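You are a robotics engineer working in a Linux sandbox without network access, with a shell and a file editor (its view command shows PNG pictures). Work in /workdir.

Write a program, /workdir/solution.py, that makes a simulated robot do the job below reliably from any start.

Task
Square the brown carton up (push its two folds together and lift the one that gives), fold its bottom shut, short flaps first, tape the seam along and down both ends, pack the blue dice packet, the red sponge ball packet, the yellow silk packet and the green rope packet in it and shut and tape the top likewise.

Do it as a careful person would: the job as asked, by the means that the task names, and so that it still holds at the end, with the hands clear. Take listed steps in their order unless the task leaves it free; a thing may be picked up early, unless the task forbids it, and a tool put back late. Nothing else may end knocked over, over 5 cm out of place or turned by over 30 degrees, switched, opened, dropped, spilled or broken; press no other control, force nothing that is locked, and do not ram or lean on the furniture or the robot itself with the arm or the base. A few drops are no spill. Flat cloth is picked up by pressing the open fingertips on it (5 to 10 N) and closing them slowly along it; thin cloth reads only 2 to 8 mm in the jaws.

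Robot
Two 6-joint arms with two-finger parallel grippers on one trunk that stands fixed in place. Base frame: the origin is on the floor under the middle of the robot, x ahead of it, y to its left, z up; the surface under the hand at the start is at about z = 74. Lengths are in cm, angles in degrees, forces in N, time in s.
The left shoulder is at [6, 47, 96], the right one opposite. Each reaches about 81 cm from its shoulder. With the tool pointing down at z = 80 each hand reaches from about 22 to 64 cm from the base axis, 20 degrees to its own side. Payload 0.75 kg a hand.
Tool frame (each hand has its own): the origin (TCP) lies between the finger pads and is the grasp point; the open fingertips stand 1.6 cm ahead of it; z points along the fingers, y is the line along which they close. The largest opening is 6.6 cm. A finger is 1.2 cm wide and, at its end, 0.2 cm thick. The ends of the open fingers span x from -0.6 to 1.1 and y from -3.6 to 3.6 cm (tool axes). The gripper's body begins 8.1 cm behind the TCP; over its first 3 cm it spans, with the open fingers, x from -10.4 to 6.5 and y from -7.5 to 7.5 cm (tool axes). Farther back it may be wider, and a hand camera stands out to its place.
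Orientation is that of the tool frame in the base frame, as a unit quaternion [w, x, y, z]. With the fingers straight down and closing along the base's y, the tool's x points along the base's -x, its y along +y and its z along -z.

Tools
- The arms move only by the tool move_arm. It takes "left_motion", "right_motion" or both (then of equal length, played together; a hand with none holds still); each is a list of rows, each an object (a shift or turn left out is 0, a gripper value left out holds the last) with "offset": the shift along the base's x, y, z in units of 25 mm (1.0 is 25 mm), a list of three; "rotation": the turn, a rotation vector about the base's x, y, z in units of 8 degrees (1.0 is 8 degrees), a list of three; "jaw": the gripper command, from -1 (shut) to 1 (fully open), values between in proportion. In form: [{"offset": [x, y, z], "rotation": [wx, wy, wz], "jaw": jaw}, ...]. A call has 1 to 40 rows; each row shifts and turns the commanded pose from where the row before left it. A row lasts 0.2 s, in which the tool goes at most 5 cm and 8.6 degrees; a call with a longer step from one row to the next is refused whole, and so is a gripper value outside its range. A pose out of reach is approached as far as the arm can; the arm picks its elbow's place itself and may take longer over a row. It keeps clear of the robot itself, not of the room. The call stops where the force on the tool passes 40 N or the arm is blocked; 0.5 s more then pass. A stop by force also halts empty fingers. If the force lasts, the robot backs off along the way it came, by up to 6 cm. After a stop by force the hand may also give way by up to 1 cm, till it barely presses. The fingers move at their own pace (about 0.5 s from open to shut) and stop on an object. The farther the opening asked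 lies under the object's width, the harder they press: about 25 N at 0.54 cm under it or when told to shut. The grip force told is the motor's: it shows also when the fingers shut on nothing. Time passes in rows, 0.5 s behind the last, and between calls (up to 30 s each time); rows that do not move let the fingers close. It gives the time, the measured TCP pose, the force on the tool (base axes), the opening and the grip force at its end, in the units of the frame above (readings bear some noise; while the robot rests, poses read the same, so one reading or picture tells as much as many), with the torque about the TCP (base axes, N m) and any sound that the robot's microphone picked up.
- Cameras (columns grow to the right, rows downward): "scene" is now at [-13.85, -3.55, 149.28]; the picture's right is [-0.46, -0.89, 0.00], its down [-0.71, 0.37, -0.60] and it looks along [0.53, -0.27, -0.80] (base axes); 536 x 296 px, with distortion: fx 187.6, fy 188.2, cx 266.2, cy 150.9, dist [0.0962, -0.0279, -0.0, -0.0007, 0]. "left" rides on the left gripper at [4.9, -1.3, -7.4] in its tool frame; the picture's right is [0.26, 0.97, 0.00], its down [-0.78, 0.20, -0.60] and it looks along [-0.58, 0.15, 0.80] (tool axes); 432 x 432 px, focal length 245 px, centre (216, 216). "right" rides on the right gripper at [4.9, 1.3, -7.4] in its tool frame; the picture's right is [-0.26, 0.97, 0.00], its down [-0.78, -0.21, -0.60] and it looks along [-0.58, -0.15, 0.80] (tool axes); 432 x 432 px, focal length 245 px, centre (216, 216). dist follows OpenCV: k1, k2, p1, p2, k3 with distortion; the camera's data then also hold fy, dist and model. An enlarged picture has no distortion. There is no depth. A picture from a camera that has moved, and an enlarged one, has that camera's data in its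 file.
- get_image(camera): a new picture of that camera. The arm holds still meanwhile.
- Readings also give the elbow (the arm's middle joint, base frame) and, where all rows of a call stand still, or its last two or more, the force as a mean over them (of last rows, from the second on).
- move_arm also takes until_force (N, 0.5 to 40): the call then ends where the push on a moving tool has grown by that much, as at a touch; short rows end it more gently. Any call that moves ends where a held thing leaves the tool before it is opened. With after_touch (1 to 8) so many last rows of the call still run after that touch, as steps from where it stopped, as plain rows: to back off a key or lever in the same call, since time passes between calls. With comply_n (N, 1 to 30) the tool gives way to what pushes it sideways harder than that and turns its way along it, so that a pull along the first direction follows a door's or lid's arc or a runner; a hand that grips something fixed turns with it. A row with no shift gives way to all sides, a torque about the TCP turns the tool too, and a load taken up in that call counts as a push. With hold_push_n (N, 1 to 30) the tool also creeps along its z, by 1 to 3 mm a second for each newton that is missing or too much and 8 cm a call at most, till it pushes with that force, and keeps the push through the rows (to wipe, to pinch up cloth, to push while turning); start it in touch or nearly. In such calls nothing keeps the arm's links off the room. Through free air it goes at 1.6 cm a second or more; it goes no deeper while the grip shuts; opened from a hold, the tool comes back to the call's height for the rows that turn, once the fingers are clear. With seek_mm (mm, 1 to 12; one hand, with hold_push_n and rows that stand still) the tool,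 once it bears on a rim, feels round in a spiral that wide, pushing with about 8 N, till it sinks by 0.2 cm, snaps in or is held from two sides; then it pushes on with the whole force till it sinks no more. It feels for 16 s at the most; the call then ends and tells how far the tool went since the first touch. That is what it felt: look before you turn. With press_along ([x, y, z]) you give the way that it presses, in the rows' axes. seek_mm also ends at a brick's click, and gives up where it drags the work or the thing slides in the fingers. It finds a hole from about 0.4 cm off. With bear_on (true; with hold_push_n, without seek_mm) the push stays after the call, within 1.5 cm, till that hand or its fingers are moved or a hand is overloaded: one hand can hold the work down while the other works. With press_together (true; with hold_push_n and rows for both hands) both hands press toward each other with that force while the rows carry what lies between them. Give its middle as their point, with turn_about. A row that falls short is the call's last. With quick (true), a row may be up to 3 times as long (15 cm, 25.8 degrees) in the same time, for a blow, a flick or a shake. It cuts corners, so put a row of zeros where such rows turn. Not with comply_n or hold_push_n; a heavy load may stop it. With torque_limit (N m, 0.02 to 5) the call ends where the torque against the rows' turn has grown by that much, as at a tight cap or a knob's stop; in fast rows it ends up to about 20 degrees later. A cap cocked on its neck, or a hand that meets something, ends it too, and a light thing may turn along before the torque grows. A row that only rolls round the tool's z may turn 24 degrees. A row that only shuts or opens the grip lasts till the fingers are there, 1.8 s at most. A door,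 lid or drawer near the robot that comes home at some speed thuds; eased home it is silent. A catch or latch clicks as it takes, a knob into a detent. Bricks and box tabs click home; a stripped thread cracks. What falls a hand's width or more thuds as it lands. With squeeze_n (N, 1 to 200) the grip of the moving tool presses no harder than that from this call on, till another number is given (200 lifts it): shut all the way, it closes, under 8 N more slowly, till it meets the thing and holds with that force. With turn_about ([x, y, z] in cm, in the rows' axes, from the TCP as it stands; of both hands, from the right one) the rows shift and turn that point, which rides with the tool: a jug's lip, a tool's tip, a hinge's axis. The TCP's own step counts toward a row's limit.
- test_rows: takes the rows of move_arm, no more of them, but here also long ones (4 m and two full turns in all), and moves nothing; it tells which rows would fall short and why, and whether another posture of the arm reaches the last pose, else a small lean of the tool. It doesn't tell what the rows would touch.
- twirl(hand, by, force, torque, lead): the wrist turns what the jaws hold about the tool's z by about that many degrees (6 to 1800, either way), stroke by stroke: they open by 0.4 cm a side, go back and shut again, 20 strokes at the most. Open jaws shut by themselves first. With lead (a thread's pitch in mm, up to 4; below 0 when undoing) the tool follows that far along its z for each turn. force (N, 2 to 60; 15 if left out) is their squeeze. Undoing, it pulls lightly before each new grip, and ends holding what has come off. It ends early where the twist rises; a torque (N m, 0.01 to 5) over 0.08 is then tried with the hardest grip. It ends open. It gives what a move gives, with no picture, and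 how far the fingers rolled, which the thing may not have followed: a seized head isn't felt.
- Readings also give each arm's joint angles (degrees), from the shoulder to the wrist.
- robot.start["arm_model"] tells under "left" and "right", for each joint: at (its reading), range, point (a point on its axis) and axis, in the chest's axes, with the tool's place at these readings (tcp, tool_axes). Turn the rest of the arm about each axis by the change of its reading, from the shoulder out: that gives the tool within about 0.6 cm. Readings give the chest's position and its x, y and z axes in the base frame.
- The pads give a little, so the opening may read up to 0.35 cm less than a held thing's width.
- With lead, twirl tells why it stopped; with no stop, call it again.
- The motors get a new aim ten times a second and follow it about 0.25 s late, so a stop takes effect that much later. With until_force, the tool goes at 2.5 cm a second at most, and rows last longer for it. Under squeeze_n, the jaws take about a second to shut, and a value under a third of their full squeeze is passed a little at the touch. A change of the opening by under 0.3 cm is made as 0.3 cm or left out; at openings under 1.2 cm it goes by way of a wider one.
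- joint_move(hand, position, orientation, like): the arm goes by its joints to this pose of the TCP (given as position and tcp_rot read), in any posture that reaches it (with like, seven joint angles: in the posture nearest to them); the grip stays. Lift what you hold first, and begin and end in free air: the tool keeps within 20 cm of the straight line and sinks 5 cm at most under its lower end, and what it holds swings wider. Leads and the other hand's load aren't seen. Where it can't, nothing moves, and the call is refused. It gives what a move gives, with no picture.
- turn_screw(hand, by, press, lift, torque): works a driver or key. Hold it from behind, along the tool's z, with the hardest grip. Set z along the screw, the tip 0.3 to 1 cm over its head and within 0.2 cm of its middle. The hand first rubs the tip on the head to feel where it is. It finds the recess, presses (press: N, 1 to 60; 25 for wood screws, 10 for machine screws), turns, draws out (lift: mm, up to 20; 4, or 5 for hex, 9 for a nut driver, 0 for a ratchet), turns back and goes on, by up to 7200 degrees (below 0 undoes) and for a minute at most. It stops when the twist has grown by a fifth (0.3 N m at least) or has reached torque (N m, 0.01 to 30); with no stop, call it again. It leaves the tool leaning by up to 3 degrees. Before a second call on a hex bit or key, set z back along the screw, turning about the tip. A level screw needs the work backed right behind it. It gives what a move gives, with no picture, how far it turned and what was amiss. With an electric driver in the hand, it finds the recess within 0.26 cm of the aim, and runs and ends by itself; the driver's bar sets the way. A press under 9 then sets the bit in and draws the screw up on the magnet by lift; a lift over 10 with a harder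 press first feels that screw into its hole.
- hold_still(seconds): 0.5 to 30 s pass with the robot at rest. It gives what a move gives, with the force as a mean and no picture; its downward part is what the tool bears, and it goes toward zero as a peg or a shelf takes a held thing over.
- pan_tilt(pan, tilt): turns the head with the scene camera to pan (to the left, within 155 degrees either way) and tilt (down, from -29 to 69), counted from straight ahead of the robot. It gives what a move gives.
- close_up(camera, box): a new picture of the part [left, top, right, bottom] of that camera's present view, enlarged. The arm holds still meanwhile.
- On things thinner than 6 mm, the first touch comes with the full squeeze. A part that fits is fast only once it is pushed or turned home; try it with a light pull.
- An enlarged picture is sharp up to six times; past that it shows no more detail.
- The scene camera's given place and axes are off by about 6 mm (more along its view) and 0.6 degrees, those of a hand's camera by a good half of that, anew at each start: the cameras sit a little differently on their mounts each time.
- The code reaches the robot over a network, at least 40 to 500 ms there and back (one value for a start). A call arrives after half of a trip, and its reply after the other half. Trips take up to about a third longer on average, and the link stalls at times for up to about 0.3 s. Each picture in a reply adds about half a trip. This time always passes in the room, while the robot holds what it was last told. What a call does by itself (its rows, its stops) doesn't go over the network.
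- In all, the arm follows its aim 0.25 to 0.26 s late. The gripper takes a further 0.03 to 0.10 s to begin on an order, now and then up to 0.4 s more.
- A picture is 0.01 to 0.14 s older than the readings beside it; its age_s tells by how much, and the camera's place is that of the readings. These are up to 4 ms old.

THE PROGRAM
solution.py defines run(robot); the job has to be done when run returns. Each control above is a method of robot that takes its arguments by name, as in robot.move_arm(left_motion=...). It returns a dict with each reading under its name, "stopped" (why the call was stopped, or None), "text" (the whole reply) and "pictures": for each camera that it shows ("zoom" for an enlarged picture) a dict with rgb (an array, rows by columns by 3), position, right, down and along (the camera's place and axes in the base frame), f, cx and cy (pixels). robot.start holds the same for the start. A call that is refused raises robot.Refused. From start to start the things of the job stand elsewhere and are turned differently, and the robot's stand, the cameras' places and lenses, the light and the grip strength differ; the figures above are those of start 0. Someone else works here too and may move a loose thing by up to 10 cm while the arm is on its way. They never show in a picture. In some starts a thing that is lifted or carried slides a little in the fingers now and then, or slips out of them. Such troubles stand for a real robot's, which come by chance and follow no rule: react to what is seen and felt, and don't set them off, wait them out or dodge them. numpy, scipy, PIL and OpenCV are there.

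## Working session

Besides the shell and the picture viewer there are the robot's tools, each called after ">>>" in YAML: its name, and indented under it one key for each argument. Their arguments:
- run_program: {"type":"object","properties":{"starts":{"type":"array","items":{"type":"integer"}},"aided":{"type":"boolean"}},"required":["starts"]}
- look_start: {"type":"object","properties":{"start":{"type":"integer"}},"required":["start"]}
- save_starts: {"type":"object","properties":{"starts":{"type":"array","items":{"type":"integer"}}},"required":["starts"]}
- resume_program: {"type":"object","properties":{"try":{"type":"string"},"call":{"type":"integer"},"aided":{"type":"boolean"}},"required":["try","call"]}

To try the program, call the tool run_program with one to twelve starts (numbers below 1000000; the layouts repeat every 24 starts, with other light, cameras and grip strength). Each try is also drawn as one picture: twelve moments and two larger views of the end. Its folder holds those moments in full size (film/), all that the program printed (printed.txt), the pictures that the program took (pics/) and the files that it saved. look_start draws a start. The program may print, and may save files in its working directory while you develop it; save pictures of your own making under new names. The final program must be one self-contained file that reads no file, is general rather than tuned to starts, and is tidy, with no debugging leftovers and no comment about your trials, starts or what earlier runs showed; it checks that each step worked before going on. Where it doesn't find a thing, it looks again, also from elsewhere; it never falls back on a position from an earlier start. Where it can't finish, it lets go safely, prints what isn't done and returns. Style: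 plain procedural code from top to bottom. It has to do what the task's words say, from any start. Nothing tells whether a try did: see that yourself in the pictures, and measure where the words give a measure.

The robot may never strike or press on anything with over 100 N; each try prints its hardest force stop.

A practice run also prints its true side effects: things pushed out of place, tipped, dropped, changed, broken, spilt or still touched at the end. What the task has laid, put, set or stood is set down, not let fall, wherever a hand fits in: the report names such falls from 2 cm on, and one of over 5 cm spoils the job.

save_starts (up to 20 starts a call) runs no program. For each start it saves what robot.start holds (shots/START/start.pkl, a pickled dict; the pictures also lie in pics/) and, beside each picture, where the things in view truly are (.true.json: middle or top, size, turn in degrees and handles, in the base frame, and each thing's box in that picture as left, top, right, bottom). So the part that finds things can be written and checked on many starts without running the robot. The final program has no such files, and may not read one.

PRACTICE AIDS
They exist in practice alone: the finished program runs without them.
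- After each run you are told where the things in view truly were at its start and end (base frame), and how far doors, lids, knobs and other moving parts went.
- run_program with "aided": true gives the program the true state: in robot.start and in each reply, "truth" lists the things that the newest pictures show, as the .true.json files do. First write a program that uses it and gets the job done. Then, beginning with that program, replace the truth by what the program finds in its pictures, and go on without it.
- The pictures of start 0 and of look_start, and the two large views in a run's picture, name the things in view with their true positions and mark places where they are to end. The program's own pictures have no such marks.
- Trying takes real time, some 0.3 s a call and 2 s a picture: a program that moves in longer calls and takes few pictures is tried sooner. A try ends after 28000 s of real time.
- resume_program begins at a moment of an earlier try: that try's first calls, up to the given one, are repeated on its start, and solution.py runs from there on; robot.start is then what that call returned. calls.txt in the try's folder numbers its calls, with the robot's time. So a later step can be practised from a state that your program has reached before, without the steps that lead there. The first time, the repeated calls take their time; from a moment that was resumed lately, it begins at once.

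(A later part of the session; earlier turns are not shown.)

```bash
cd /workdir; cat src/70_tape.py; cat dev/f4.py
```

```text
# ---------------------------------------------------------------- taping

def gun_in_hand(swivel, slide=0.0, depth=0.0, twist=0.0):
    """The roller's middle and the gun's axes in the right tool's frame."""
    G = rot(vec(0, 1, 0), -swivel) @ rot(Z, twist) @ np.diag([1.0, -1.0, -1.0])
    return G @ (GUN_ROLLER - vec(slide - 5.6, -1.8, depth - 0.7)), G


def roller_at(place, lean):
    """The right hand's pose with the roller at a place and the handle leaning toward the near end of the box."""
    _, u, w = box_axes()
    roller, G = S['grip']
    return tool_at(place, rot(-w, lean) @ np.column_stack([-Z, u, -w]) @ G.T, roller)


def gun_turning():
    """Poses through which the right wrist turns the hanging gun round, beside the box."""
    p = vec(38, S['box']['rim'][1] - 31, 103)
    R = tilted(heading(S['gun rest'][1]), 0, 180)
    roll = inverse('right', p, R)[5] % 360
    return [(p, R @ rot(Z, -a)) for a in np.linspace(0, roll + 90, 8)]


def gun_grip(place, yaw):
    return place + rot(Z, yaw) @ vec(-5.6, -1.8, -0.7), tilted(heading(yaw), 5, 180)


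def take_gun():
    """Takes the tape gun by its handle. Lifted, it swivels in the jaws till the handle bears on the hand."""
    S['gun rest'] = insist('the tape gun', find_gun)
    grip = gun_grip(*S['gun rest'])
    travel(right=raised(grip, 14) + (5.3,))
    come_down(5, right=grip)
    jaws('right', 0, 6)
    DBG('gripped', at=grip[0])
    shift(right=Z * 8, step=1, still=3)
    shift(right=Z * 14, step=2, still=3)
    S['grip'] = gun_in_hand(45)
    DBG('lifted', at=grip[0] + Z * 12)
    turning = gun_turning()
    move(right=turning[0], step=2, turn=5)
    move(right=turning[1:], turn=8)


def put_gun_back():
    """Sets the gun's head down first and draws the handle down after it."""
    p, R = gun_grip(*S['gun rest'])
    turning = gun_turning()
    travel(right=turning[-1], step=2, turn=5)
    reset_aim('right')
    move(right=turning[::-1], turn=8)
    way = [(p + heading(S['gun rest'][1]) * 20 * (1 - cosd(a)) + Z * (20 * sind(a) + 0.5), R) for a in (55, 45, 36, 27, 18, 9)]
    move(right=way[0], step=2, turn=5)
    move(right=way[1:] + [(p + Z * 1.5, R)], step=1, still=2)
    move(right=(p, R), step=0.3, until_force=12)
    DBG('laid', at=p)
    jaws('right', 5.6)
    relax('right')
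    shift(right=Z * 14, step=2)
    park('right')


def roller():
    p, R = pose('right')
    return p + R @ S['grip'][0]


def roll_along(way, lag):
    """Leads the roller through (place, lean, push) and gives the lag that it had to make up for.

    The push aims beyond a wall. In that direction the soft wrist is left to give way, which presses the roller on.
    """
    for place, lean, push in way:
        p, R = roller_at(place + push, lean)
        move(right=(p + lag, R), step=0.5, turn=2.5)
        miss = place + push - roller()
        if norm(push):
            miss += unit(push) * (unit(push) @ (p - pose('right')[0] - miss))
        lag = np.clip(lag + 0.6 * miss, -4, 4)
        DBG_ROLL(place, lean, lag)
    return lag


def roll_on_top(goal):
    """Presses the roller along the seam to a place."""
    _, u, w = box_axes()
    for _ in range(9):
        ahead = (roller() - goal) @ u
        if ahead < 0.6:
            break
        shift(right=-u * min(ahead, 3.5) + w * 0.6 * ((goal - roller()) @ w), step=0.7,
              hold_push_n=4, press_along=[0, 0, -1])
        DBG_ROLL(goal, 15, 0 * u)


def hold_beside_seam():
    rim, u, w = box_axes()

    def at(height):
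        return tool_at(rim + w * 5.5 + Z * (height + 0.2), tilted(heading(-75), 50), finger_front(0)) + (0,)

    relax('left')
    shift(left=Z * 4, step=0.7)
    follow(left=[at(z) for z in (4, 3, 2, 1, 0.3)], point=TIPS, gain=0.6, step=0.8)
    bear_down('left', 3)


def lay_tape():
    """Rolls one strip up the far end, along the seam and down the near end, and snaps it off."""
    see_box()
    rim, u, w = box_axes()

    def at(along, height):
        return rim + u * along + Z * height

    travel(right=roller_at(at(15, 4) - w * 18, 8), step=2, turn=5)
    measure_gun()
    move(right=roller_at(at(15.5, 2), 8), step=2, still=2)
    measure_gun()
    start = roller_at(at(14.8, -5.3), 8)
    come_down(right=start, point=S['grip'][0])
    lag = roll_along([(at(12.6, -5.3), 8, u * k) for k in (1, -0.1, -1, -2)], aim('right')[0] - start[0])
    DBG('wall')
    lag = roll_along([(at(12.6, z), 8, -u * 2) for z in (-4, -2.6, -1.2)], lag)
    rim = rim + u * np.clip((roller() - rim) @ u - 12.4, -1.5, 1.5)
    roll_along([(at(12.6, 0), 10, -u * 1.3), (at(12.4, 1), 12, -u * 0.4), (at(11.6, 1.7), 14, 0 * u),
                (at(10.6, 1.7), 15, 0 * u)], lag)
    DBG('rim')
    roll_on_top(at(5.2, 0))
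    hold_beside_seam()
    DBG('aside')
    roll_on_top(at(-10.4, 0))
    DBG('near')
    lag = aim('right')[0] - roller_at(roller(), 15)[0]
    lag = roll_along([(at(x, z), lean, 0 * u) for x, z, lean in
                      ((-11.8, 1.5, 18), (-12.8, 1.4, 24), (-13.3, 1, 32), (-13.5, 0.3, 41), (-13.5, -0.5, 50))], lag)
    lag = roll_along([(at(-12.6, z), lean, u * push) for z, lean, push in ((-1.2, 55, 0.3), (-1.7, 57, 1.4), (-2.3, 58, 2.4))], lag)
    DBG('over')
    roll_along([(at(-12.6, -z), 58, u * 2.4) for z in (3.2, 4.1, 5, 6)], lag)
    DBG('down')
    shift(right=-u * 3, step=0.7)
    shift(right=Z * 6 - w * 8, step=0.7)
    DBG('snap')
    shift(right=Z * 8 - w * 8, step=1)
    relax('left')
    shift(left=Z * 6, step=1)
    park('left')
    DBG('taped')
def s_place():
    S['flat']=place_flat()
def s_square():
    p,y=S.get('flat') or insist('flat',find_flat)
    D['at']=level(p,81); M=push_folds(p,y,18)
    if M is None: raise Trouble('flat')
    S['box']=dict(rim=level(M,81.85),yaw=wrap(y,360,-90),flaps=np.zeros(4),lying=True,skew=0); see_box()
def s_stand():
    D['at']=level(work_place(ACROSS),86)
    stand_up(); see_box()
def s_drag0(): place_box(ACROSS,3)
def s_short(): fold_short_flaps()
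def s_turn1(): place_box(AWAY,3)
def s_cal(): calibrate()
def s_survey(): survey()
def s_room(): make_room()
def s_tuck():
    for e in (1,-1): tuck(e,1.0)
    park('right'); see_box(); place_box(AWAY,3)
def s_long(): fold_long_flaps()
def s_gun(): S['busy']={'left'}; take_gun()
def s_tape(): D['at']=S['box']['rim']; lay_tape(); S['busy']=set()
def s_back(): put_gun_back(); see_box()
def s_flip(): D['at']=level(S['box']['rim'],87); place_box(AWAY,3) if 0 else 0; turn_over()
def s_flare(): spread_long_flaps()
def s_topack():
    S['handover']=handover_place(); log('handover',S['handover'])
    move_box(vec(42,S['handover'][0][1]-21.5,0),ACROSS,3)
def s_pack():
    S.setdefault('tray place',(vec(48.3,14,74.6),0)); S.setdefault('packed',set()); pack(); see_box(); tr('packet')
def s_drag1(): place_box(ACROSS,0.3)
def s_short2(): D['at']=S['box']['rim']; fold_short_flaps()
def s_turn2(): place_box(AWAY,0.3)
def s_tuck2():
    for e in (1,-1): tuck(e,1.0,True)
    park('right'); see_box(); tr('packet')
def s_long2(): s_long()
def s_gun2(): s_gun()
def s_tape2(): s_tape()
def s_back2(): s_back()
STEPS=['cal','survey','room','place','square','stand','drag0','short','turn1','tuck','long','gun','tape','back','flip','flare','topack','pack','drag1','short2','turn2','tuck2','long2','gun2','tape2','back2']
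```

```bash
cd /workdir; cat src/20_see.py src/30_calibrate.py
```

```text
# ---------------------------------------------------------------- finding things in pictures

# Length, width and height of each packet.
PACKETS = {'blue': (8.5, 4.2, 2.8), 'red': (7.8, 4.6, 3.8), 'yellow': (11, 3.6, 2.4), 'green': (9.5, 4, 3.4)}
TRAY_FLOOR = TABLE + 0.6


def block(x, y, z):
    return np.array([(a, b, c) for a in x for b in y for c in z], float)


def drum(x, y, radius, z):
    return np.array([vec(x, y, c) + heading(a) * radius for a in range(0, 360, 15) for c in z])


# The tape gun in its own axes: x from the handle to the roller, z along the roll's axis.
GUN_HANDLE = block((-15.35, -3.3), (-2.9, -0.7), (-1.5, 1.5))
GUN_HUB = drum(3.5, 0.75, 3.7, (2.5,))
GUN_ROLL = drum(3.5, 0.75, 5.5, (-2.4, 2.4))
GUN_ROLLER = vec(14.1, -5.0, 0)
GUN_HEIGHT = TABLE + 2.9


def colours(rgb):
    """Maps of what each pixel of a picture looks like, mostly from 0 to 1."""
    logs = np.log(cv2.GaussianBlur(rgb.astype(np.float32), (0, 0), 0.7) + 4)
    r, b = logs[..., 0] - logs[..., 1], logs[..., 2] - logs[..., 1]
    light = np.log(rgb.astype(np.float32).sum(-1) + 12)

    def over(v, width=0.2):
        return np.clip(0.5 + v / width, 0, 1)

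    wood = S.get('wood', vec(0.24, -0.45))
    unlike = np.hypot(r - wood[0], b - wood[1])
    return {'blue': over(-0.1 - r) * over(b - 0.25),
            'red': over(r - 0.68),
            'yellow': over(-0.95 - b, 0.4) * over(0.38 - r, 0.1),
            'green': over(-0.22 - r) * over(-0.1 - b),
            'orange': over(r - wood[0] - 0.1, 0.1) * over(wood[1] - 0.15 - b, 0.15),
            'other': np.clip(unlike / 0.25, 0, 1),
            'card': np.clip((r + b - wood.sum()) / 0.07, -1, 2) * over(0.2 - unlike, 0.1),
            'slot': np.clip(cv2.morphologyEx(light, cv2.MORPH_BLACKHAT, np.ones((11, 11))) / 0.5, 0, 1),
            'light': light, 'r': r, 'b': b}


def sample(image, uv):
    return ndimage.map_coordinates(image, [uv[..., 1], uv[..., 0]], order=1, mode='nearest')


def plan_view(cam, image, middle, half, cell):
    """A map of the picture laid out on the level plane through middle: rows along x, columns along y."""
    x, y = np.mgrid[-half[0]:half[0] + 1, -half[1]:half[1] + 1] * cell
    uv = project(cam, middle + np.stack([x, y, 0 * x], -1)).astype(np.float32)
    return cv2.remap(np.float32(image), uv[..., 0], uv[..., 1], cv2.INTER_LINEAR, borderMode=cv2.BORDER_REPLICATE)


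def match(cam, model, middle, reach, yaws, cell):
    """The place near middle and the turn at which a model fits a picture best, and how well.

    The model lists (map, weight, convex solids): inside the solids' outline that map is high.
    """
    maps = colours(cam['rgb'])
    size = max(np.linalg.norm(s, axis=1).max() for _, _, solids in model for s in solids)
    half = int(1.2 * size / cell) + 10
    span = (np.ones(2) * reach / cell).astype(int)
    views = [plan_view(cam, maps[name], middle, span + half, cell) for name, _, _ in model]
    best = None, None, -np.inf
    for yaw in yaws:
        score = 0
        for view, (_, weight, solids) in zip(views, model):
            mask = np.zeros((2 * half + 1,) * 2, np.uint8)
            for solid in solids:
                rays = middle + solid @ rot(Z, yaw).T - cam['place']
                shadow = cam['place'] + rays * (middle[2] - cam['place'][2]) / rays[:, 2:] - middle
                corners = np.round((shadow[:, 1::-1] / cell + half) * 16).astype(np.int32)
                cv2.fillConvexPoly(mask, cv2.convexHull(corners), 255, cv2.LINE_AA, 4)
            mask = mask.astype(np.float32) / 255
            band = mask - cv2.GaussianBlur(mask, (0, 0), 4)
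            score = score + cv2.matchTemplate(view, band, cv2.TM_CCORR) * weight / (band * mask).sum()
        if score.max() > best[2]:
            at = np.unravel_index(score.argmax(), score.shape) - span
            best = middle + vec(*at, 0) * cell, float(yaw), float(score.max())
    return best


def locate(model, middle, reach, yaws, half, least):
    """Finds a model in a wide picture and measures it in a close one. None if it is not there."""
    cam = look_at(middle, min(34, half + 0.6 * np.max(reach)))
    place, yaw, _ = match(cam, model, middle, reach, yaws, 0.4)
    place, yaw, _ = match(cam, model, place, 3, yaw + np.arange(-9, 10, 3), 0.2)
    if np.max(reach) > 6:
        cam = look_at(place, half)
    place, yaw, score = match(cam, model, place, 1.5, yaw + np.arange(-4, 4.1, 1), 0.12)
    return (place, yaw) if score > least else None


def flat_model():
    slots = [block((-3.75, -3.25), (5.1 * s, 12.4 * s), (0.4,)) for s in (1, -1)]
    crease = block((-3.75, -3.25), (-4.5, 4.5), (0.4,))
    sheet = block((-18.5, 18.5), (-12.45, 12.45), (-0.5, 0))
    return [('card', 0.6, [sheet]), ('slot', 0.5, slots), ('slot', -0.3, [crease])]


def gun_model():
    return [('red', 0.7, [GUN_HANDLE, GUN_HUB]), ('orange', 0.3, [GUN_ROLL])]


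def packet_model(name):
    return [(name, 1, [block(*[(-v / 2, v / 2) for v in PACKETS[name]])])]


def tray_model():
    return [('other', 1, [block((-9.9, 9.9), (-12.9, 12.9), (0,))])]


def find_flat():
    """The middle of the flat carton and the heading from its left fold to its right one."""
    return locate(flat_model(), vec(45, -18, TABLE + 0.7), (18, 28), range(0, 360, 6), 19, 0.3)


def find_gun():
    return locate(gun_model(), vec(47, -42, GUN_HEIGHT), (22, 28), range(0, 360, 10), 14, 0.4)


def find_packet(name, middle, reach, floor):
    """A packet's middle and the heading of its length."""
    middle = level(middle, floor + PACKETS[name][2] / 2)
    return locate(packet_model(name), middle, reach, range(0, 180, 12), 10, 0.3)


def find_table_edge(cam):
    """The x at which the table's top begins."""
    middle = vec(30, -20, TABLE)
    maps = colours(cam['rgb'])
    other, light = (np.median(plan_view(cam, maps[k], middle, (24, 40), 0.5), axis=1) for k in ('other', 'light'))
    off = np.flatnonzero((other > 0.7) | (light < np.median(light[-10:]) - 0.6))
    return middle[0] + 0.5 * (off[-1] - 23) if len(off) else middle[0] - 12


RIM_UPSIDE_DOWN = TABLE + 17.6
RIM_UPRIGHT = TABLE + 10.3


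# ---------------------------------------------------------------- calibration

# The last 4 cm of an open finger in tool axes: four corners at its end and four farther up.
FINGER = np.vstack([block((-0.14, 0.85), (3.28, 3.47), (1.6,)), block((-1.63, 1.63), (3.71, 5.25), (-2.4,))])
FINGERS = np.vstack([FINGER, FINGER * vec(1, -1, 1)])

# Postures that show the fingers to the scene camera: x, y, z, heading, tilt and roll.
POSTURES = {
    'left': [(36, 20, 90, -90, 20, 0), (42, 20, 90, -60, 55, 90), (48, 20, 90, -120, 55, 180),
             (48, 20, 86, -120, 20, 0), (30, 20, 90, -90, 40, -90), (30, -10, 90, -120, 55, -90),
             (30, -10, 90, -90, 55, 0), (42, -10, 90, -90, 55, 0)],
    'right': [(30, -45, 90, 150, 20, 180), (42, -45, 90, 60, 55, 135), (30, -45, 90, 90, 20, 0),
              (30, -15, 90, 150, 20, 45), (30, -5, 90, 90, 55, 90), (30, -5, 86, 90, 40, 0),
              (48, -15, 86, 120, 20, 0), (48, -5, 90, 90, 55, -45)]}

# The usual size of six joint offsets for each arm, and of the camera's shift and turn.
USUAL_ERRORS = np.r_[[1.3, 0.9, 0.9, 3, 1.7, 2.5] * 2, [0.45] * 3, [0.4] * 3]


def sight(h):
    """A close picture of an open hand, with the readings that go with it."""
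    p, R = reading(h)
    q = inverse(h, p, R)
    cam = look_at(p + R[:, 2], 10)
    light = cv2.GaussianBlur(cam['rgb'].max(2) + 12.0, (0, 0), 0.8)
    return {'hand': h, 'joints': q, 'rest': p - forward(h, q)[0], 'cam': cam, 'light': light}


def seen_at(view, errors, points):
    """Where points of the tool would show in a sight, given all the errors."""
    first = 6 * HANDS.index(view['hand'])
    p, R = forward(view['hand'], view['joints'] + errors[first:first + 6])
    return project(camera(view['cam'], errors[12:]), p + view['rest'] + points @ R.T)


def finger_outline(view, errors):
    """Points of the tool along the outline of its fingertips, and the outward direction at each."""
    points, normals = [], []
    for finger in np.split(FINGERS, 2):
        uv = seen_at(view, errors, finger)
        hull = cv2.convexHull(uv.astype(np.float32), returnPoints=False).ravel()
        for a, b in zip(hull, np.roll(hull, -1)):
            d = uv[b] - uv[a]
            if min(a, b) < 4 and norm(d) > 2:
                out = unit([d[1], -d[0]])
                n = max(2, int(norm(d) / 3))
                points += [finger[a] + (finger[b] - finger[a]) * (k + 0.5) / n for k in range(n)]
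                normals += [out * np.sign(out @ (uv[a] - uv.mean(0)))] * n
    return np.array(points), np.array(normals)


def fingers_roughly(view, errors, reach):
    """Slides the outline over the picture till it is dark inside and light outside."""
    points, normals = finger_outline(view, errors)
    steps = np.arange(-reach, reach + 1, 2.0)
    shifts = np.stack(np.meshgrid(steps, steps), -1).reshape(-1, 1, 2)
    uv = seen_at(view, errors, points) + shifts
    contrast = np.log(sample(view['light'], uv + 2.5 * normals) / sample(view['light'], uv - 2 * normals))
    shift = shifts[np.clip(contrast, -0.3, 0.4).mean(1).argmax(), 0]
    points = np.array([points.mean(0)] * 2)
    return points, np.eye(2), seen_at(view, errors, points) + shift


def fingers_exactly(view, errors, reach):
    """The step from dark to light that lies next to each point of the outline."""
    points, normals = finger_outline(view, errors)
    uv = seen_at(view, errors, points)
    k = np.arange(-reach, reach + 0.1, 0.25)[:, None, None]
    rise = sample(view['light'], uv + (k + 1) * normals) - sample(view['light'], uv + (k - 1) * normals)
    rise *= np.exp(-(k[..., 0] / reach) ** 2 / 2) / sample(view['light'], uv - 3 * normals)
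    best = rise.argmax(0)
    clear = (rise.max(0) > 0.15) & (best > 0) & (best < len(k) - 1)
    return points[clear], normals[clear], (uv + k[best, 0] * normals)[clear]


def fit_errors(views):
    """The joint offsets and camera error that explain the sights, and the usual miss in pixels."""
    errors = np.zeros(18)
    for measure, reach in ((fingers_roughly, 50), (fingers_roughly, 16), (fingers_exactly, 5),
                           (fingers_exactly, 3), (fingers_exactly, 2.5)):
        found = [measure(view, errors, reach) for view in views]

        def misses(x):
            return np.concatenate([((seen_at(view, x, points) - uv) * normals).sum(1)
                                   for view, (points, normals, uv) in zip(views, found)])

        def cost(x):
            e = misses(x)
            return np.r_[0.3 * e / (1 + (e / 2) ** 2) ** 0.25, x / USUAL_ERRORS]

        errors = least_squares(cost, errors, loss='soft_l1', max_nfev=25).x
    return errors, np.median(np.abs(misses(errors)))


def calibrate():
    """Finds how far the arms' readings and the scene camera are off, from pictures of the fingers."""
    views = []
    for moved in (vec(0, 0, 0), vec(3, -3, 2)):
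        for h in HANDS:
            for x, y, z, a, tilt, roll in POSTURES[h]:
                place, R = vec(x, y, z) + moved, tilted(heading(a), tilt, roll)
                travel(**{h: (place + Z * 4, R, 6.6)})
                move(**{h: (place, R)}, still=2)
                views.append(sight(h))
            park(h)
        errors, miss = fit_errors(views)
        if miss < 0.6:
            break
    S.update(offsets={'left': errors[:6], 'right': errors[6:12]}, lens=errors[12:])
```

```bash
cd /workdir; cat src/50_flat.py src/60_box.py
```

```text
# ---------------------------------------------------------------- making room

def outline(place, yaw, x, y):
    """Points round a level rectangle."""
    corners = np.array([(x[0], y[0], 0), (x[1], y[0], 0), (x[1], y[1], 0), (x[0], y[1], 0)], float)
    sides = [np.linspace(a, b, 12, endpoint=False) for a, b in zip(corners, np.roll(corners, -1, 0))]
    return place + np.vstack(sides) @ rot(Z, yaw).T


def gun_points(place, yaw):
    return place + np.vstack([GUN_ROLL, GUN_HANDLE, GUN_ROLLER, GUN_ROLLER / 2]) @ rot(Z, yaw).T


def clearance(points, place, yaw, half):
    """How far the nearest point lies outside a level rectangle; below 0 inside it."""
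    over = np.abs((points - place) @ rot(Z, yaw))[:, :2] - half
    return (np.linalg.norm(np.maximum(over, 0), axis=1) + np.minimum(over.max(1), 0)).min()


def survey():
    """Finds the table's edge, the packets, the tray and the gun."""
    cam = look_at(vec(45, -15, TABLE), 34)
    maps = colours(cam['rgb'])
    S['wood'] = vec(*[np.median(plan_view(cam, maps[k], vec(45, -25, TABLE), (30, 80), 0.5)) for k in 'rb'])
    S['edge'] = find_table_edge(cam)
    S['gun'] = S['gun home'] = insist('the tape gun', find_gun)
    S['packets'] = {name: insist(f'the {name} packet', find_packet, name, vec(46, 10, 0), (24, 26), TRAY_FLOOR)
                    for name in PACKETS}
    middle = level(np.mean([place for place, _ in S['packets'].values()], 0), TRAY_FLOOR)
    yaw = S['packets']['yellow'][1] + np.arange(-18, 19, 6)
    S['tray place'] = insist('the tray', locate, tray_model(), middle, 5, yaw, 16, 0.1)
    S['tray'] = outline(*S['tray place'], (-10.5, 10.5), (-13.5, 13.5))


def insist(what, find, *args):
    """Looks for a thing, and once more with the hands out of the way."""
    found = find(*args)
    if found is None:
        park(*[h for h in HANDS if h not in S['busy']])
        found = find(*args)
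    if found is None:
        raise Trouble(f'I cannot find {what}')
    return found


def slide_gun(goal, goal_yaw):
    """Slides the tape gun over the table by its handle."""
    for _ in range(3):
        place, yaw = S['gun'] = insist('the tape gun', find_gun)
        if norm(place - goal) < 1.5 and abs(wrap(yaw - goal_yaw)) < 8:
            return

        def grip(t):
            a = yaw + wrap(goal_yaw - yaw) * t
            return place + (goal - place) * t + rot(Z, a) @ vec(-7, -1.8, 0), tilted(heading(a), 0)

        travel(right=raised(grip(0), 12) + (6.0,))
        come_down(6, right=grip(0))
        jaws('right', 0, 4)
        if gap('right') > 1:
            follow(right=[grip(t) for t in (0.3, 0.6, 0.9, 1, 1)], mask=FLAT, step=1)
        jaws('right', 6)
        relax('right')
        park('right')
    S['gun'] = insist('the tape gun', find_gun)


def make_room():
    """Slides the gun to the right where the carton needs its place or the wrist could not take it."""
    place, yaw = S['gun']
    place = vec(np.clip(place[0], 42, 56), min(place[1], S['tray'][:, 1].min() - 52), place[2])
    S['gun rest'] = place, bearing(place - shoulder('right')) + 22
    if norm(place - S['gun'][0]) > 2 or not -8 < wrap(yaw - S['gun rest'][1]) < 25:
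        slide_gun(*S['gun rest'])
    S['gun rest'] = S['gun']


# ---------------------------------------------------------------- squaring the carton up

FLAT_HALF = vec(18.6, 12.5)


def fold_finger(u, tilt):
    """Axes of a hand at a fold: it closes along u and leans that way, with the camera's mount out of the way."""
    return pointing(u * sind(tilt) - Z * cosd(tilt), np.cross(u, Z))


def flat_penalty(place, yaw, things, packets):
    """How badly a flat carton at this place suits the hands that square it up; 0 is good."""
    u = heading(yaw)
    fold = level(place - u * 18.6, TABLE)
    faults = [1.5 - clearance(things, place, yaw, FLAT_HALF),
              -clearance(things, place, yaw, (21.5, 4.5)),
              -clearance(packets, fold, yaw, (7.5, 12.5)),
              strain('left', *tool_at(fold + u, fold_finger(u, 27))) + 1,
              S['edge'] + 6.5 - fold[0], 35 - fold[0], fold[0] - S['edge'] - 25,
              (abs(wrap(yaw + 90)) - 8) / 4]
    return np.maximum(faults, 0).sum()


def drag_flat(place, yaw, goal, goal_yaw, things):
    """Drags the flat carton under the open fingertips. It only turns while it slides, so the way zigzags."""
    turn = np.clip(wrap(goal_yaw - yaw), -110, 110)
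    roll = wrap(yaw + turn / 2 + 90, 180, 20) - yaw - turn / 2
    legs = int(abs(turn) / 10) + 1
    way = []
    for k in range(legs + 1):
        p, a = place + (goal - place) * k / legs, yaw + turn * k / legs
        if 0 < k < legs:
            p = max((p + vec(2.5 * (-1) ** k, d, 0) for d in (0, -1, 1, -2, 2, -4, 4, -6, 6)),
                    key=lambda q: min(2, clearance(things, q, a, FLAT_HALF)))
        way.append(tool_at(level(p, TABLE + 1), tilted(heading(a + roll), 0)))
    travel(right=raised(way[0], 9) + (6.6,))
    come_down(right=raised(way[0], 1))
    height = aim('right')[0][2] - way[0][0][2]
    follow(right=[raised(w, height) for w in way[:1] + way + way[-1:]], mask=FLAT, gain=0.5, cap=2,
           step=0.8, turn=3, still=3, hold_push_n=8)
    park('right')


def place_flat():
    """Brings the flat carton to where both hands reach its folds."""
    things = np.vstack([S['tray'], gun_points(*S['gun'])])
    packets = np.vstack([outline(p, a, (-PACKETS[n][0] / 2, PACKETS[n][0] / 2), (-2, 2))
                         for n, (p, a) in S['packets'].items()])
    place, yaw = insist('the flat carton', find_flat)
    goals = [(vec(x, y, place[2]), a) for x in range(34, 48) for y in range(-38, -8) for a in (-94, -89, -84)]
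    goal, goal_yaw = min(goals, key=lambda g: 0.005 * norm(g[0] - place) + sum(
        flat_penalty(g[0] + vec(d, d, 0), g[1], things, packets) for d in (-0.7, 0.7)))
    for _ in range(5):
        if flat_penalty(place, yaw, things, packets) < flat_penalty(goal, goal_yaw, things, packets) + 0.6:
            break
        drag_flat(place, yaw, goal, goal_yaw, things)
        place, yaw = insist('the flat carton', find_flat)
    return place, yaw


def push_folds(place, yaw, squeeze):
    """Pushes the two folds together, lifts the right one and bends the tube past square, as it springs back.

    The carton only gives when it is pushed between its two layers. So each hand leans on the table
    with one edge of its fingertips, which holds the other edge at the height of the fold.
    Gives the middle of the tube, or None if it stayed flat.
    """
    u = heading(yaw)
    edges = {'left': TIPS - vec(0, 0.2, 0), 'right': TIPS + vec(0, 1.2, 0)}

    def tip(h):
        return pose(h)[0] + pose(h)[1] @ edges[h]

    def span():
        return norm(tip('right') - tip('left'))

    left = tool_at(level(place - u * 19.8, TABLE), fold_finger(u, 27), edges['left'])
    right = tool_at(level(place + u * 20.2, TABLE + 0.9), fold_finger(u, -22), edges['right'])
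    travel(left=raised(left, 12) + (0,), right=raised(right, 12) + (2.0,))
    come_down(left=raised(left, 1.8), right=raised(right, 1.8))
    touch_down('left', 3.5, 12)
    touch_down('right', 3.5, 20)
    shift(left=-Z * 0.5, step=0.5)
    for _ in range(6):
        if (tip('left') - place) @ u > -18.8:
            break
        shift(left=u * 0.8, step=0.4, still=1)
    for _ in range(14):
        if force('right') @ u > squeeze or span() < 35:
            break
        shift(right=-u * 0.7, step=0.4, still=1)
    hinges = {'left': tip('left') + u * 22.3, 'right': level(tip('right') - u * 15, TABLE + 0.3)}
    flat, lag = span(), (pose('right')[0] - aim('right')[0]) @ u
    DBG('squeezed', flat, lag)

    def right_at(slope, radius):
        spot = hinges['right'] + (u * cosd(slope) + Z * sind(slope)) * radius
        return tool_at(spot, fold_finger(u, np.interp(slope, (38, 84), (-22, -12))), edges['right'])

    def left_at(slope, radius, tilt):
        spot = hinges['left'] + (Z * sind(slope) - u * cosd(slope)) * radius
        return tool_at(spot, fold_finger(u, tilt), edges['left'])

    def both(*points):
        return {'left': [left_at(*w[:3]) for w in points], 'right': [right_at(*w[3:]) for w in points]}

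    move(right=[raised(aim('right'), 3.5), right_at(28, 14.4 - lag / 2), right_at(41, 13.8)], step=0.5)
    DBG(40, flat - span())
    gave = flat > 35 and 0.45 < flat - span() < 3.5
    if gave:
        follow(**both((6, 21.3, 29, 46, 14.1), (9, 21.3, 40, 54, 14.3), (15, 21.6, 52, 68, 14.5),
                      (22, 21.8, 58, 84, 14.7), (29, 22, 60, 97, 14.8), (34, 22, 62, 105, 14.8)),
               mask=Z, cap=2.5, step=0.6, turn=2)
        DBG(135, span())
        call('hold_still', seconds=8)
        move(**both((28, 22.3, 58, 95, 15), (17, 22.3, 52, 86, 15), (9, 22.3, 41, 80, 15.2), (4, 22.8, 32, 72, 17)),
             step=0.8, turn=3)
        DBG('back')
    else:
        move(right=[right_at(a, 14.5) for a in (25, 12, 4)], step=0.8)
    shift(left=Z - u * 2.5, right=u * 2, step=0.8)
    shift(left=Z * 12 - u * 8, right=Z * 3 + u * 3)
    park(*HANDS)
    return level(hinges['right'] - u * 11.2, TABLE) if gave else None


# ---------------------------------------------------------------- handling the box

# Headings of the box's length: across the robot for the short flaps and for packing, away from it for the rest.
ACROSS, AWAY = -86.0, -10.0
BOX_HALF = vec(11.4, 7.8)


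def box_axes():
    """The middle of the box's rim, the direction of its length and the one across it."""
    u = heading(S['box']['yaw'])
    return S['box']['rim'], u, np.cross(Z, u)


def work_place(yaw):
    """Where the box stands clear of the tray and as near as can be to the middle of both hands' reach."""
    def cost(p):
        faults = [2.5 - clearance(S['tray'], p, yaw, BOX_HALF),
                  S['edge'] - outline(p, yaw, (-11.4, 11.4), (-7.8, 7.8))[:, 0].min()]
        return np.maximum(faults, 0).sum() + 0.05 * norm(p - vec(40.5, -13.5, 0))

    return min((vec(x, y, 0) for x in np.arange(38, 44, 0.5) for y in np.arange(-26, -12, 0.5)), key=cost)


def stand_up():
    """Takes the lying tube by its upper bottom flap and stands it on its top flaps."""
    middle, u, w = box_axes()
    middle, goal = level(middle, TABLE + 7.85), work_place(ACROSS)

    def hold(angle, along, lift=2.5):
        t = angle / 90
        B = rot(Z, wrap(ACROSS - S['box']['yaw']) * t ** 3) @ rot(-u, angle)
        place = middle + (goal - middle) * vec(t, t ** 3, 0)
        place[2] = TABLE + 12.45 * sind(angle) + 7.85 * cosd(angle) + lift * min(1, 2 * t)
        return place + B @ (u * along - w * 10.8 + Z * 7.65), B @ rot(-u, max(0, 22 - angle)) @ pointing(w, u)

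    along = min(np.arange(-6, 3.1), key=lambda k: abs(k) / 4 + max(0, *[strain('right', *hold(a, k)) + 1 for a in (0, 90)]))
    p, R = hold(0, along)
    travel(right=[(p + Z * 18 - w * 3, hold(60, along)[1], 6.6), (p - w * 5.5 + Z * 4, R)])
    follow(right=[(p - w * k + Z * k * 0.37, R) for k in (5, 4, 2, 0)], step=1, still=1)
    jaws('right', 0, 5)
    move(right=[hold(a, along) for a in range(10, 91, 10)], step=1.5, turn=5)
    DBG('up')
    follow(right=[hold(90, along, lift) for lift in (2.5, 2.5, 1.3, 0.2)], mask=FLAT, step=0.6, still=1)
    DBG('down')
    jaws('right', 4)
    shift(right=Z * 6)
    park('right')
    S['box'].update(rim=level(goal, RIM_UPSIDE_DOWN), yaw=ACROSS, lying=False)


def move_box(goal, goal_yaw, lift, true_up=0.0):
    """Takes the standing box by its right-hand long flap to a place and a heading, and slides that side on by true_up."""
    rim, u, w = box_axes()
    turn = wrap(goal_yaw - S['box']['yaw'])
    flare = max(0, -S['box']['flaps'][3])
    out, up = (Z * cosd(a) - w * sind(a) for a in (flare, min(flare, 15)))
    hinge = -heading(S['box']['yaw'] + 90 - S['box']['skew']) * 7.65

    def held(t, height, side):
        B = rot(Z, turn * t)
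        return rim + (goal - rim) * FLAT * t + B @ (hinge + up * 6.2) + Z * height, B @ pointing(-up, u * side)

    side = easiest('right', (-1, 1), lambda k: [held(t, 0, k) for t in np.linspace(0, 1, 7)])

    def hold(t, height):
        return held(t, height, side)

    R = hold(0, 0)[1]
    travel(right=(rim + hinge + out * 11.2 + Z * 4, R, 4.5))
    follow(right=[(rim + hinge + out * (6.2 + k), R) for k in (5, 4, 1.5, 0)], step=1, still=1)
    jaws('right', 0, 4)
    if lift:
        follow(right=[hold(t, lift) for t in (0, 0.25, 0.5, 0.75, 1, 1)] + [hold(1, lift / 2), hold(1, 0)],
               mask=FLAT, step=1, turn=5)
        DBG('carried')
    if true_up:
        shift(right=heading(goal_yaw) * true_up + Z * 0.4, step=0.4, still=2)
        DBG('trued')
    jaws('right', 4)
    relax('right')
    shift(right=rot(Z, turn) @ out * 5 + Z * 2)
    park('right')
    S['box'].update(rim=level(goal, rim[2]), yaw=goal_yaw)
    see_box()


def place_box(yaw, lift):
    """Brings the box to the work place at a heading, and trues it up while its walls are still loose."""
    goal = work_place(yaw)
    for _ in range(5):
        box = S['box']
        loose = box['rim'][2] > RIM_UPRIGHT + 3 and box['flaps'][0] < 45
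        if norm((goal - box['rim']) * FLAT) > 2 or abs(wrap(yaw - box['yaw'])) > 6:
            move_box(goal, yaw, lift)
        elif loose and abs(box['skew']) > 4:
            move_box(box['rim'], box['yaw'], 0, 15.3 * sind(box['skew']) + 0.5 * np.sign(box['skew']))
        else:
            return


def fold_short_flaps():
    """Folds both short flaps in at once, so that the box stays put."""
    rim, u, w = box_axes()

    def at(h, tilt, angle, radius, off=0.3):
        n = SIDE[h] * heading(S['box']['yaw'] - S['box']['skew'] * np.interp(angle, (16, 48), (1, 0)))
        spot = rim - Z * 0.3 - u * SIDE[h] * 11.2 + rot(np.cross(Z, n), angle) @ (Z * radius - n * off)
        return tool_at(spot, tilted(n, tilt), finger_front(0) if angle > 50 else finger_back(0)) + (6,)

    tilts = {h: easiest(h, range(41, 54, 2), lambda t: [at(h, t, 112, 4.2)]) for h in HANDS}
    travel(**{h: at(h, tilts[h], 0, 13, 3) for h in HANDS})
    come_down(**{h: at(h, tilts[h], 0, 5.7, 1.8) for h in HANDS})
    DBG('short', tilts)
    for angles in ((0, 8, 16), (26, 37, 48), (60, 72, 84), (98, 112)):
        follow(**{h: [at(h, tilts[h], a, np.interp(a, (0, 60, 90), (5.7, 4.6, 4.2))) for a in angles] for h in HANDS},
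               point=TIPS, step=0.7, turn=3)
        DBG(angles[-1])
    shift(left=Z * 6, right=Z * 6, step=1.5)
    shift(left=Z * 6 - u * 8, right=Z * 8 + u * 5)
    park(*HANDS)
    S['box']['flaps'][:2] = 65
    see_box()


def tuck(end, opening, packed=False):
    """Bends a short flap far down between the jaws, so that it springs back no higher than level."""
    rim, u, w = box_axes()

    def at(inside, height, jaw):
        return tool_at(rim + u * end * (11.2 - inside) + Z * height, tilted(w, 10)) + (jaw,)

    travel(right=at(1.5, 10, 6.6))
    come_down(right=at(1.5, 3, 6.6), point=TIPS)
    follow(right=[at(1.5, z, 6.6) for z in (0, -2.5, -3.6)], point=TIPS, step=0.8)
    DBG('in')
    move(right=raised((aim('right')[0] + u * end * (1.7 - opening / 2), aim('right')[1], opening), 0), step=0.3, still=6,
         squeeze_n=10 if packed else 200)
    DBG('tucked')
    if packed:
        call('hold_still', seconds=20)
        DBG('held')
    move(right=(aim('right')[0] - u * end * (3 - opening / 2), aim('right')[1], 6), step=0.8, still=1, squeeze_n=200)
    DBG('open')
    shift(right=Z * 14, step=1.5)


def fold_long_flaps():
    """Folds both long flaps in at once and leaves the left hand holding them down."""
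    rim, u, w = box_axes()
    axes = {'left': tilted(heading(-78), 52), 'right': tilted(w, 48)}

    def at(h, inside, height):
        return tool_at(rim + u + w * SIDE[h] * (7.6 - inside) + Z * (height + 0.2), axes[h]) + (0,)

    def both(*points):
        return {h: [at(h, *p) for p in points] for h in HANDS}

    out = -2.5 + 5 * np.tan(np.radians(min(0, *S['box']['flaps'][2:])))
    travel(**both((out - 1.5, 11)))
    come_down(**{h: at(h, out, 5) for h in HANDS}, point=TIPS)
    DBG('long')
    for points in ([(x, 5) for x in np.arange(out + 1.5, -0.5, 1.2)] + [(0, 5), (0.8, 5), (1.6, 5)],
                   [(2.4, 4.9), (3.1, 4.5), (3.7, 3.8)], [(4.2, 3), (4.5, 2), (4.5, 1), (4.5, 0.2), (4.5, -0.3)]):
        follow(**both(*points), point=TIPS, gain=0.6, step=0.7)
        DBG(points[-1])
    shift(left=Z * 4 + w * 1.5, step=1)
    shift(left=Z * 4)

    def hold(height):
        return tool_at(rim - u * 4.5 + Z * (height + 0.2), tilted(heading(-62), 50), finger_front(0)) + (6.6,)

    travel(left=hold(9))
    follow(left=[hold(z) for z in (7, 6, 5, 4, 3, 2, 1, 0.3)], point=TIPS, gain=0.6, step=0.6)
    bear_down('left', 3)
    DBG('held')
    shift(right=Z * 4 - w, step=1)
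    shift(right=Z * 6 - w * 8)
    park('right')
    DBG('alone')


def turn_over():
    """Lifts the box between the open fingertips of both hands and turns it the right way up."""
    rim, u, w = box_axes()
    middle = level(rim, TABLE + 10.8)
    lag = {h: np.zeros(3) for h in HANDS}
    twist = {h: np.eye(3) for h in HANDS}

    def at(h, roll, tilt, height, off=0.0):
        return tool_at(middle + Z * height + w * SIDE[h] * (7.85 + off), tilted(-w * SIDE[h], tilt, roll * SIDE[h])) + (6.6,)

    def carry(*points):
        """Both hands have to stay on one axis and square to the walls, or the box slips."""
        for point in points:
            goals = {h: at(h, *point) for h in HANDS}
            move(**{h: (g[0] + lag[h], twist[h] @ g[1]) for h, g in goals.items()}, step=1, turn=6, still=1,
                 hold_push_n=9, press_together=True)
            for h, g in goals.items():
                p, R = pose(h)
                miss = g[0] - p
                lag[h] = np.clip(lag[h] + 0.7 * (miss - w * (miss @ w)), -5, 5)
                twist[h] = turned(0.6 * rotvec(g[1] @ R.T)) @ twist[h]
            DBG_FLIP(point, goals)
        DBG(points[-1])

    travel(**{h: at(h, 180, 55, 17, 5) for h in HANDS})
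    come_down(8, **{h: at(h, 180, 55, 0, 1.8) for h in HANDS}, point=TIPS)
    shift(left=-w * 2.3, right=w * 2.3, step=0.5, still=2)
    lag.update({h: aim(h)[0] - at(h, 180, 55, 0)[0] for h in HANDS})
    carry(*[(180, 55, 0)] * 3)
    carry((180, 64, 2.5), (180, 74, 5), (180, 83, 7.5), (180, 90, 9), (180, 90, 9))
    carry(*[(roll, 90, 9) for roll in range(200, 361, 20)])
    carry((0, 83, 6), (0, 74, 2), (0, 64, -1), (0, 56, -2.5), (0, 54, -3.8))
    shift(left=w * 5, right=-w * 5, step=0.7)
    shift(left=w * 3 + Z * 16, right=Z * 16 - w * 3, step=2)
    park(*HANDS)
    S['box'].update(rim=level(rim, RIM_UPRIGHT), flaps=np.zeros(4), skew=0.0)
    see_box()


def spread_long_flaps():
    """Bends both long flaps outward at once, to let a hand into the box."""
    rim, u, w = box_axes()
    axes = {'left': tilted(heading(-80), 40), 'right': tilted(w, 42)}

    def at(h, angle, above=0.1):
        edge = rim + w * SIDE[h] * (7.65 + 7.4 * sind(angle)) + Z * (7.4 * cosd(angle) + above)
        return tool_at(edge, axes[h], finger_front(3)) + (0,)

    travel(**{h: at(h, -8, 6) for h in HANDS})
    come_down(3, **{h: at(h, -8, 0.7) for h in HANDS}, point=TIPS)
    follow(**{h: [at(h, a) for a in np.linspace(0, 58, 8)] for h in HANDS}, gain=0.6, step=0.7)
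    DBG('spread')
    relax(*HANDS)
    shift(left=Z * 7, right=Z * 7, step=1.5)
    park(*HANDS)
    S['box']['flaps'][2:] = -35
    see_box()
```

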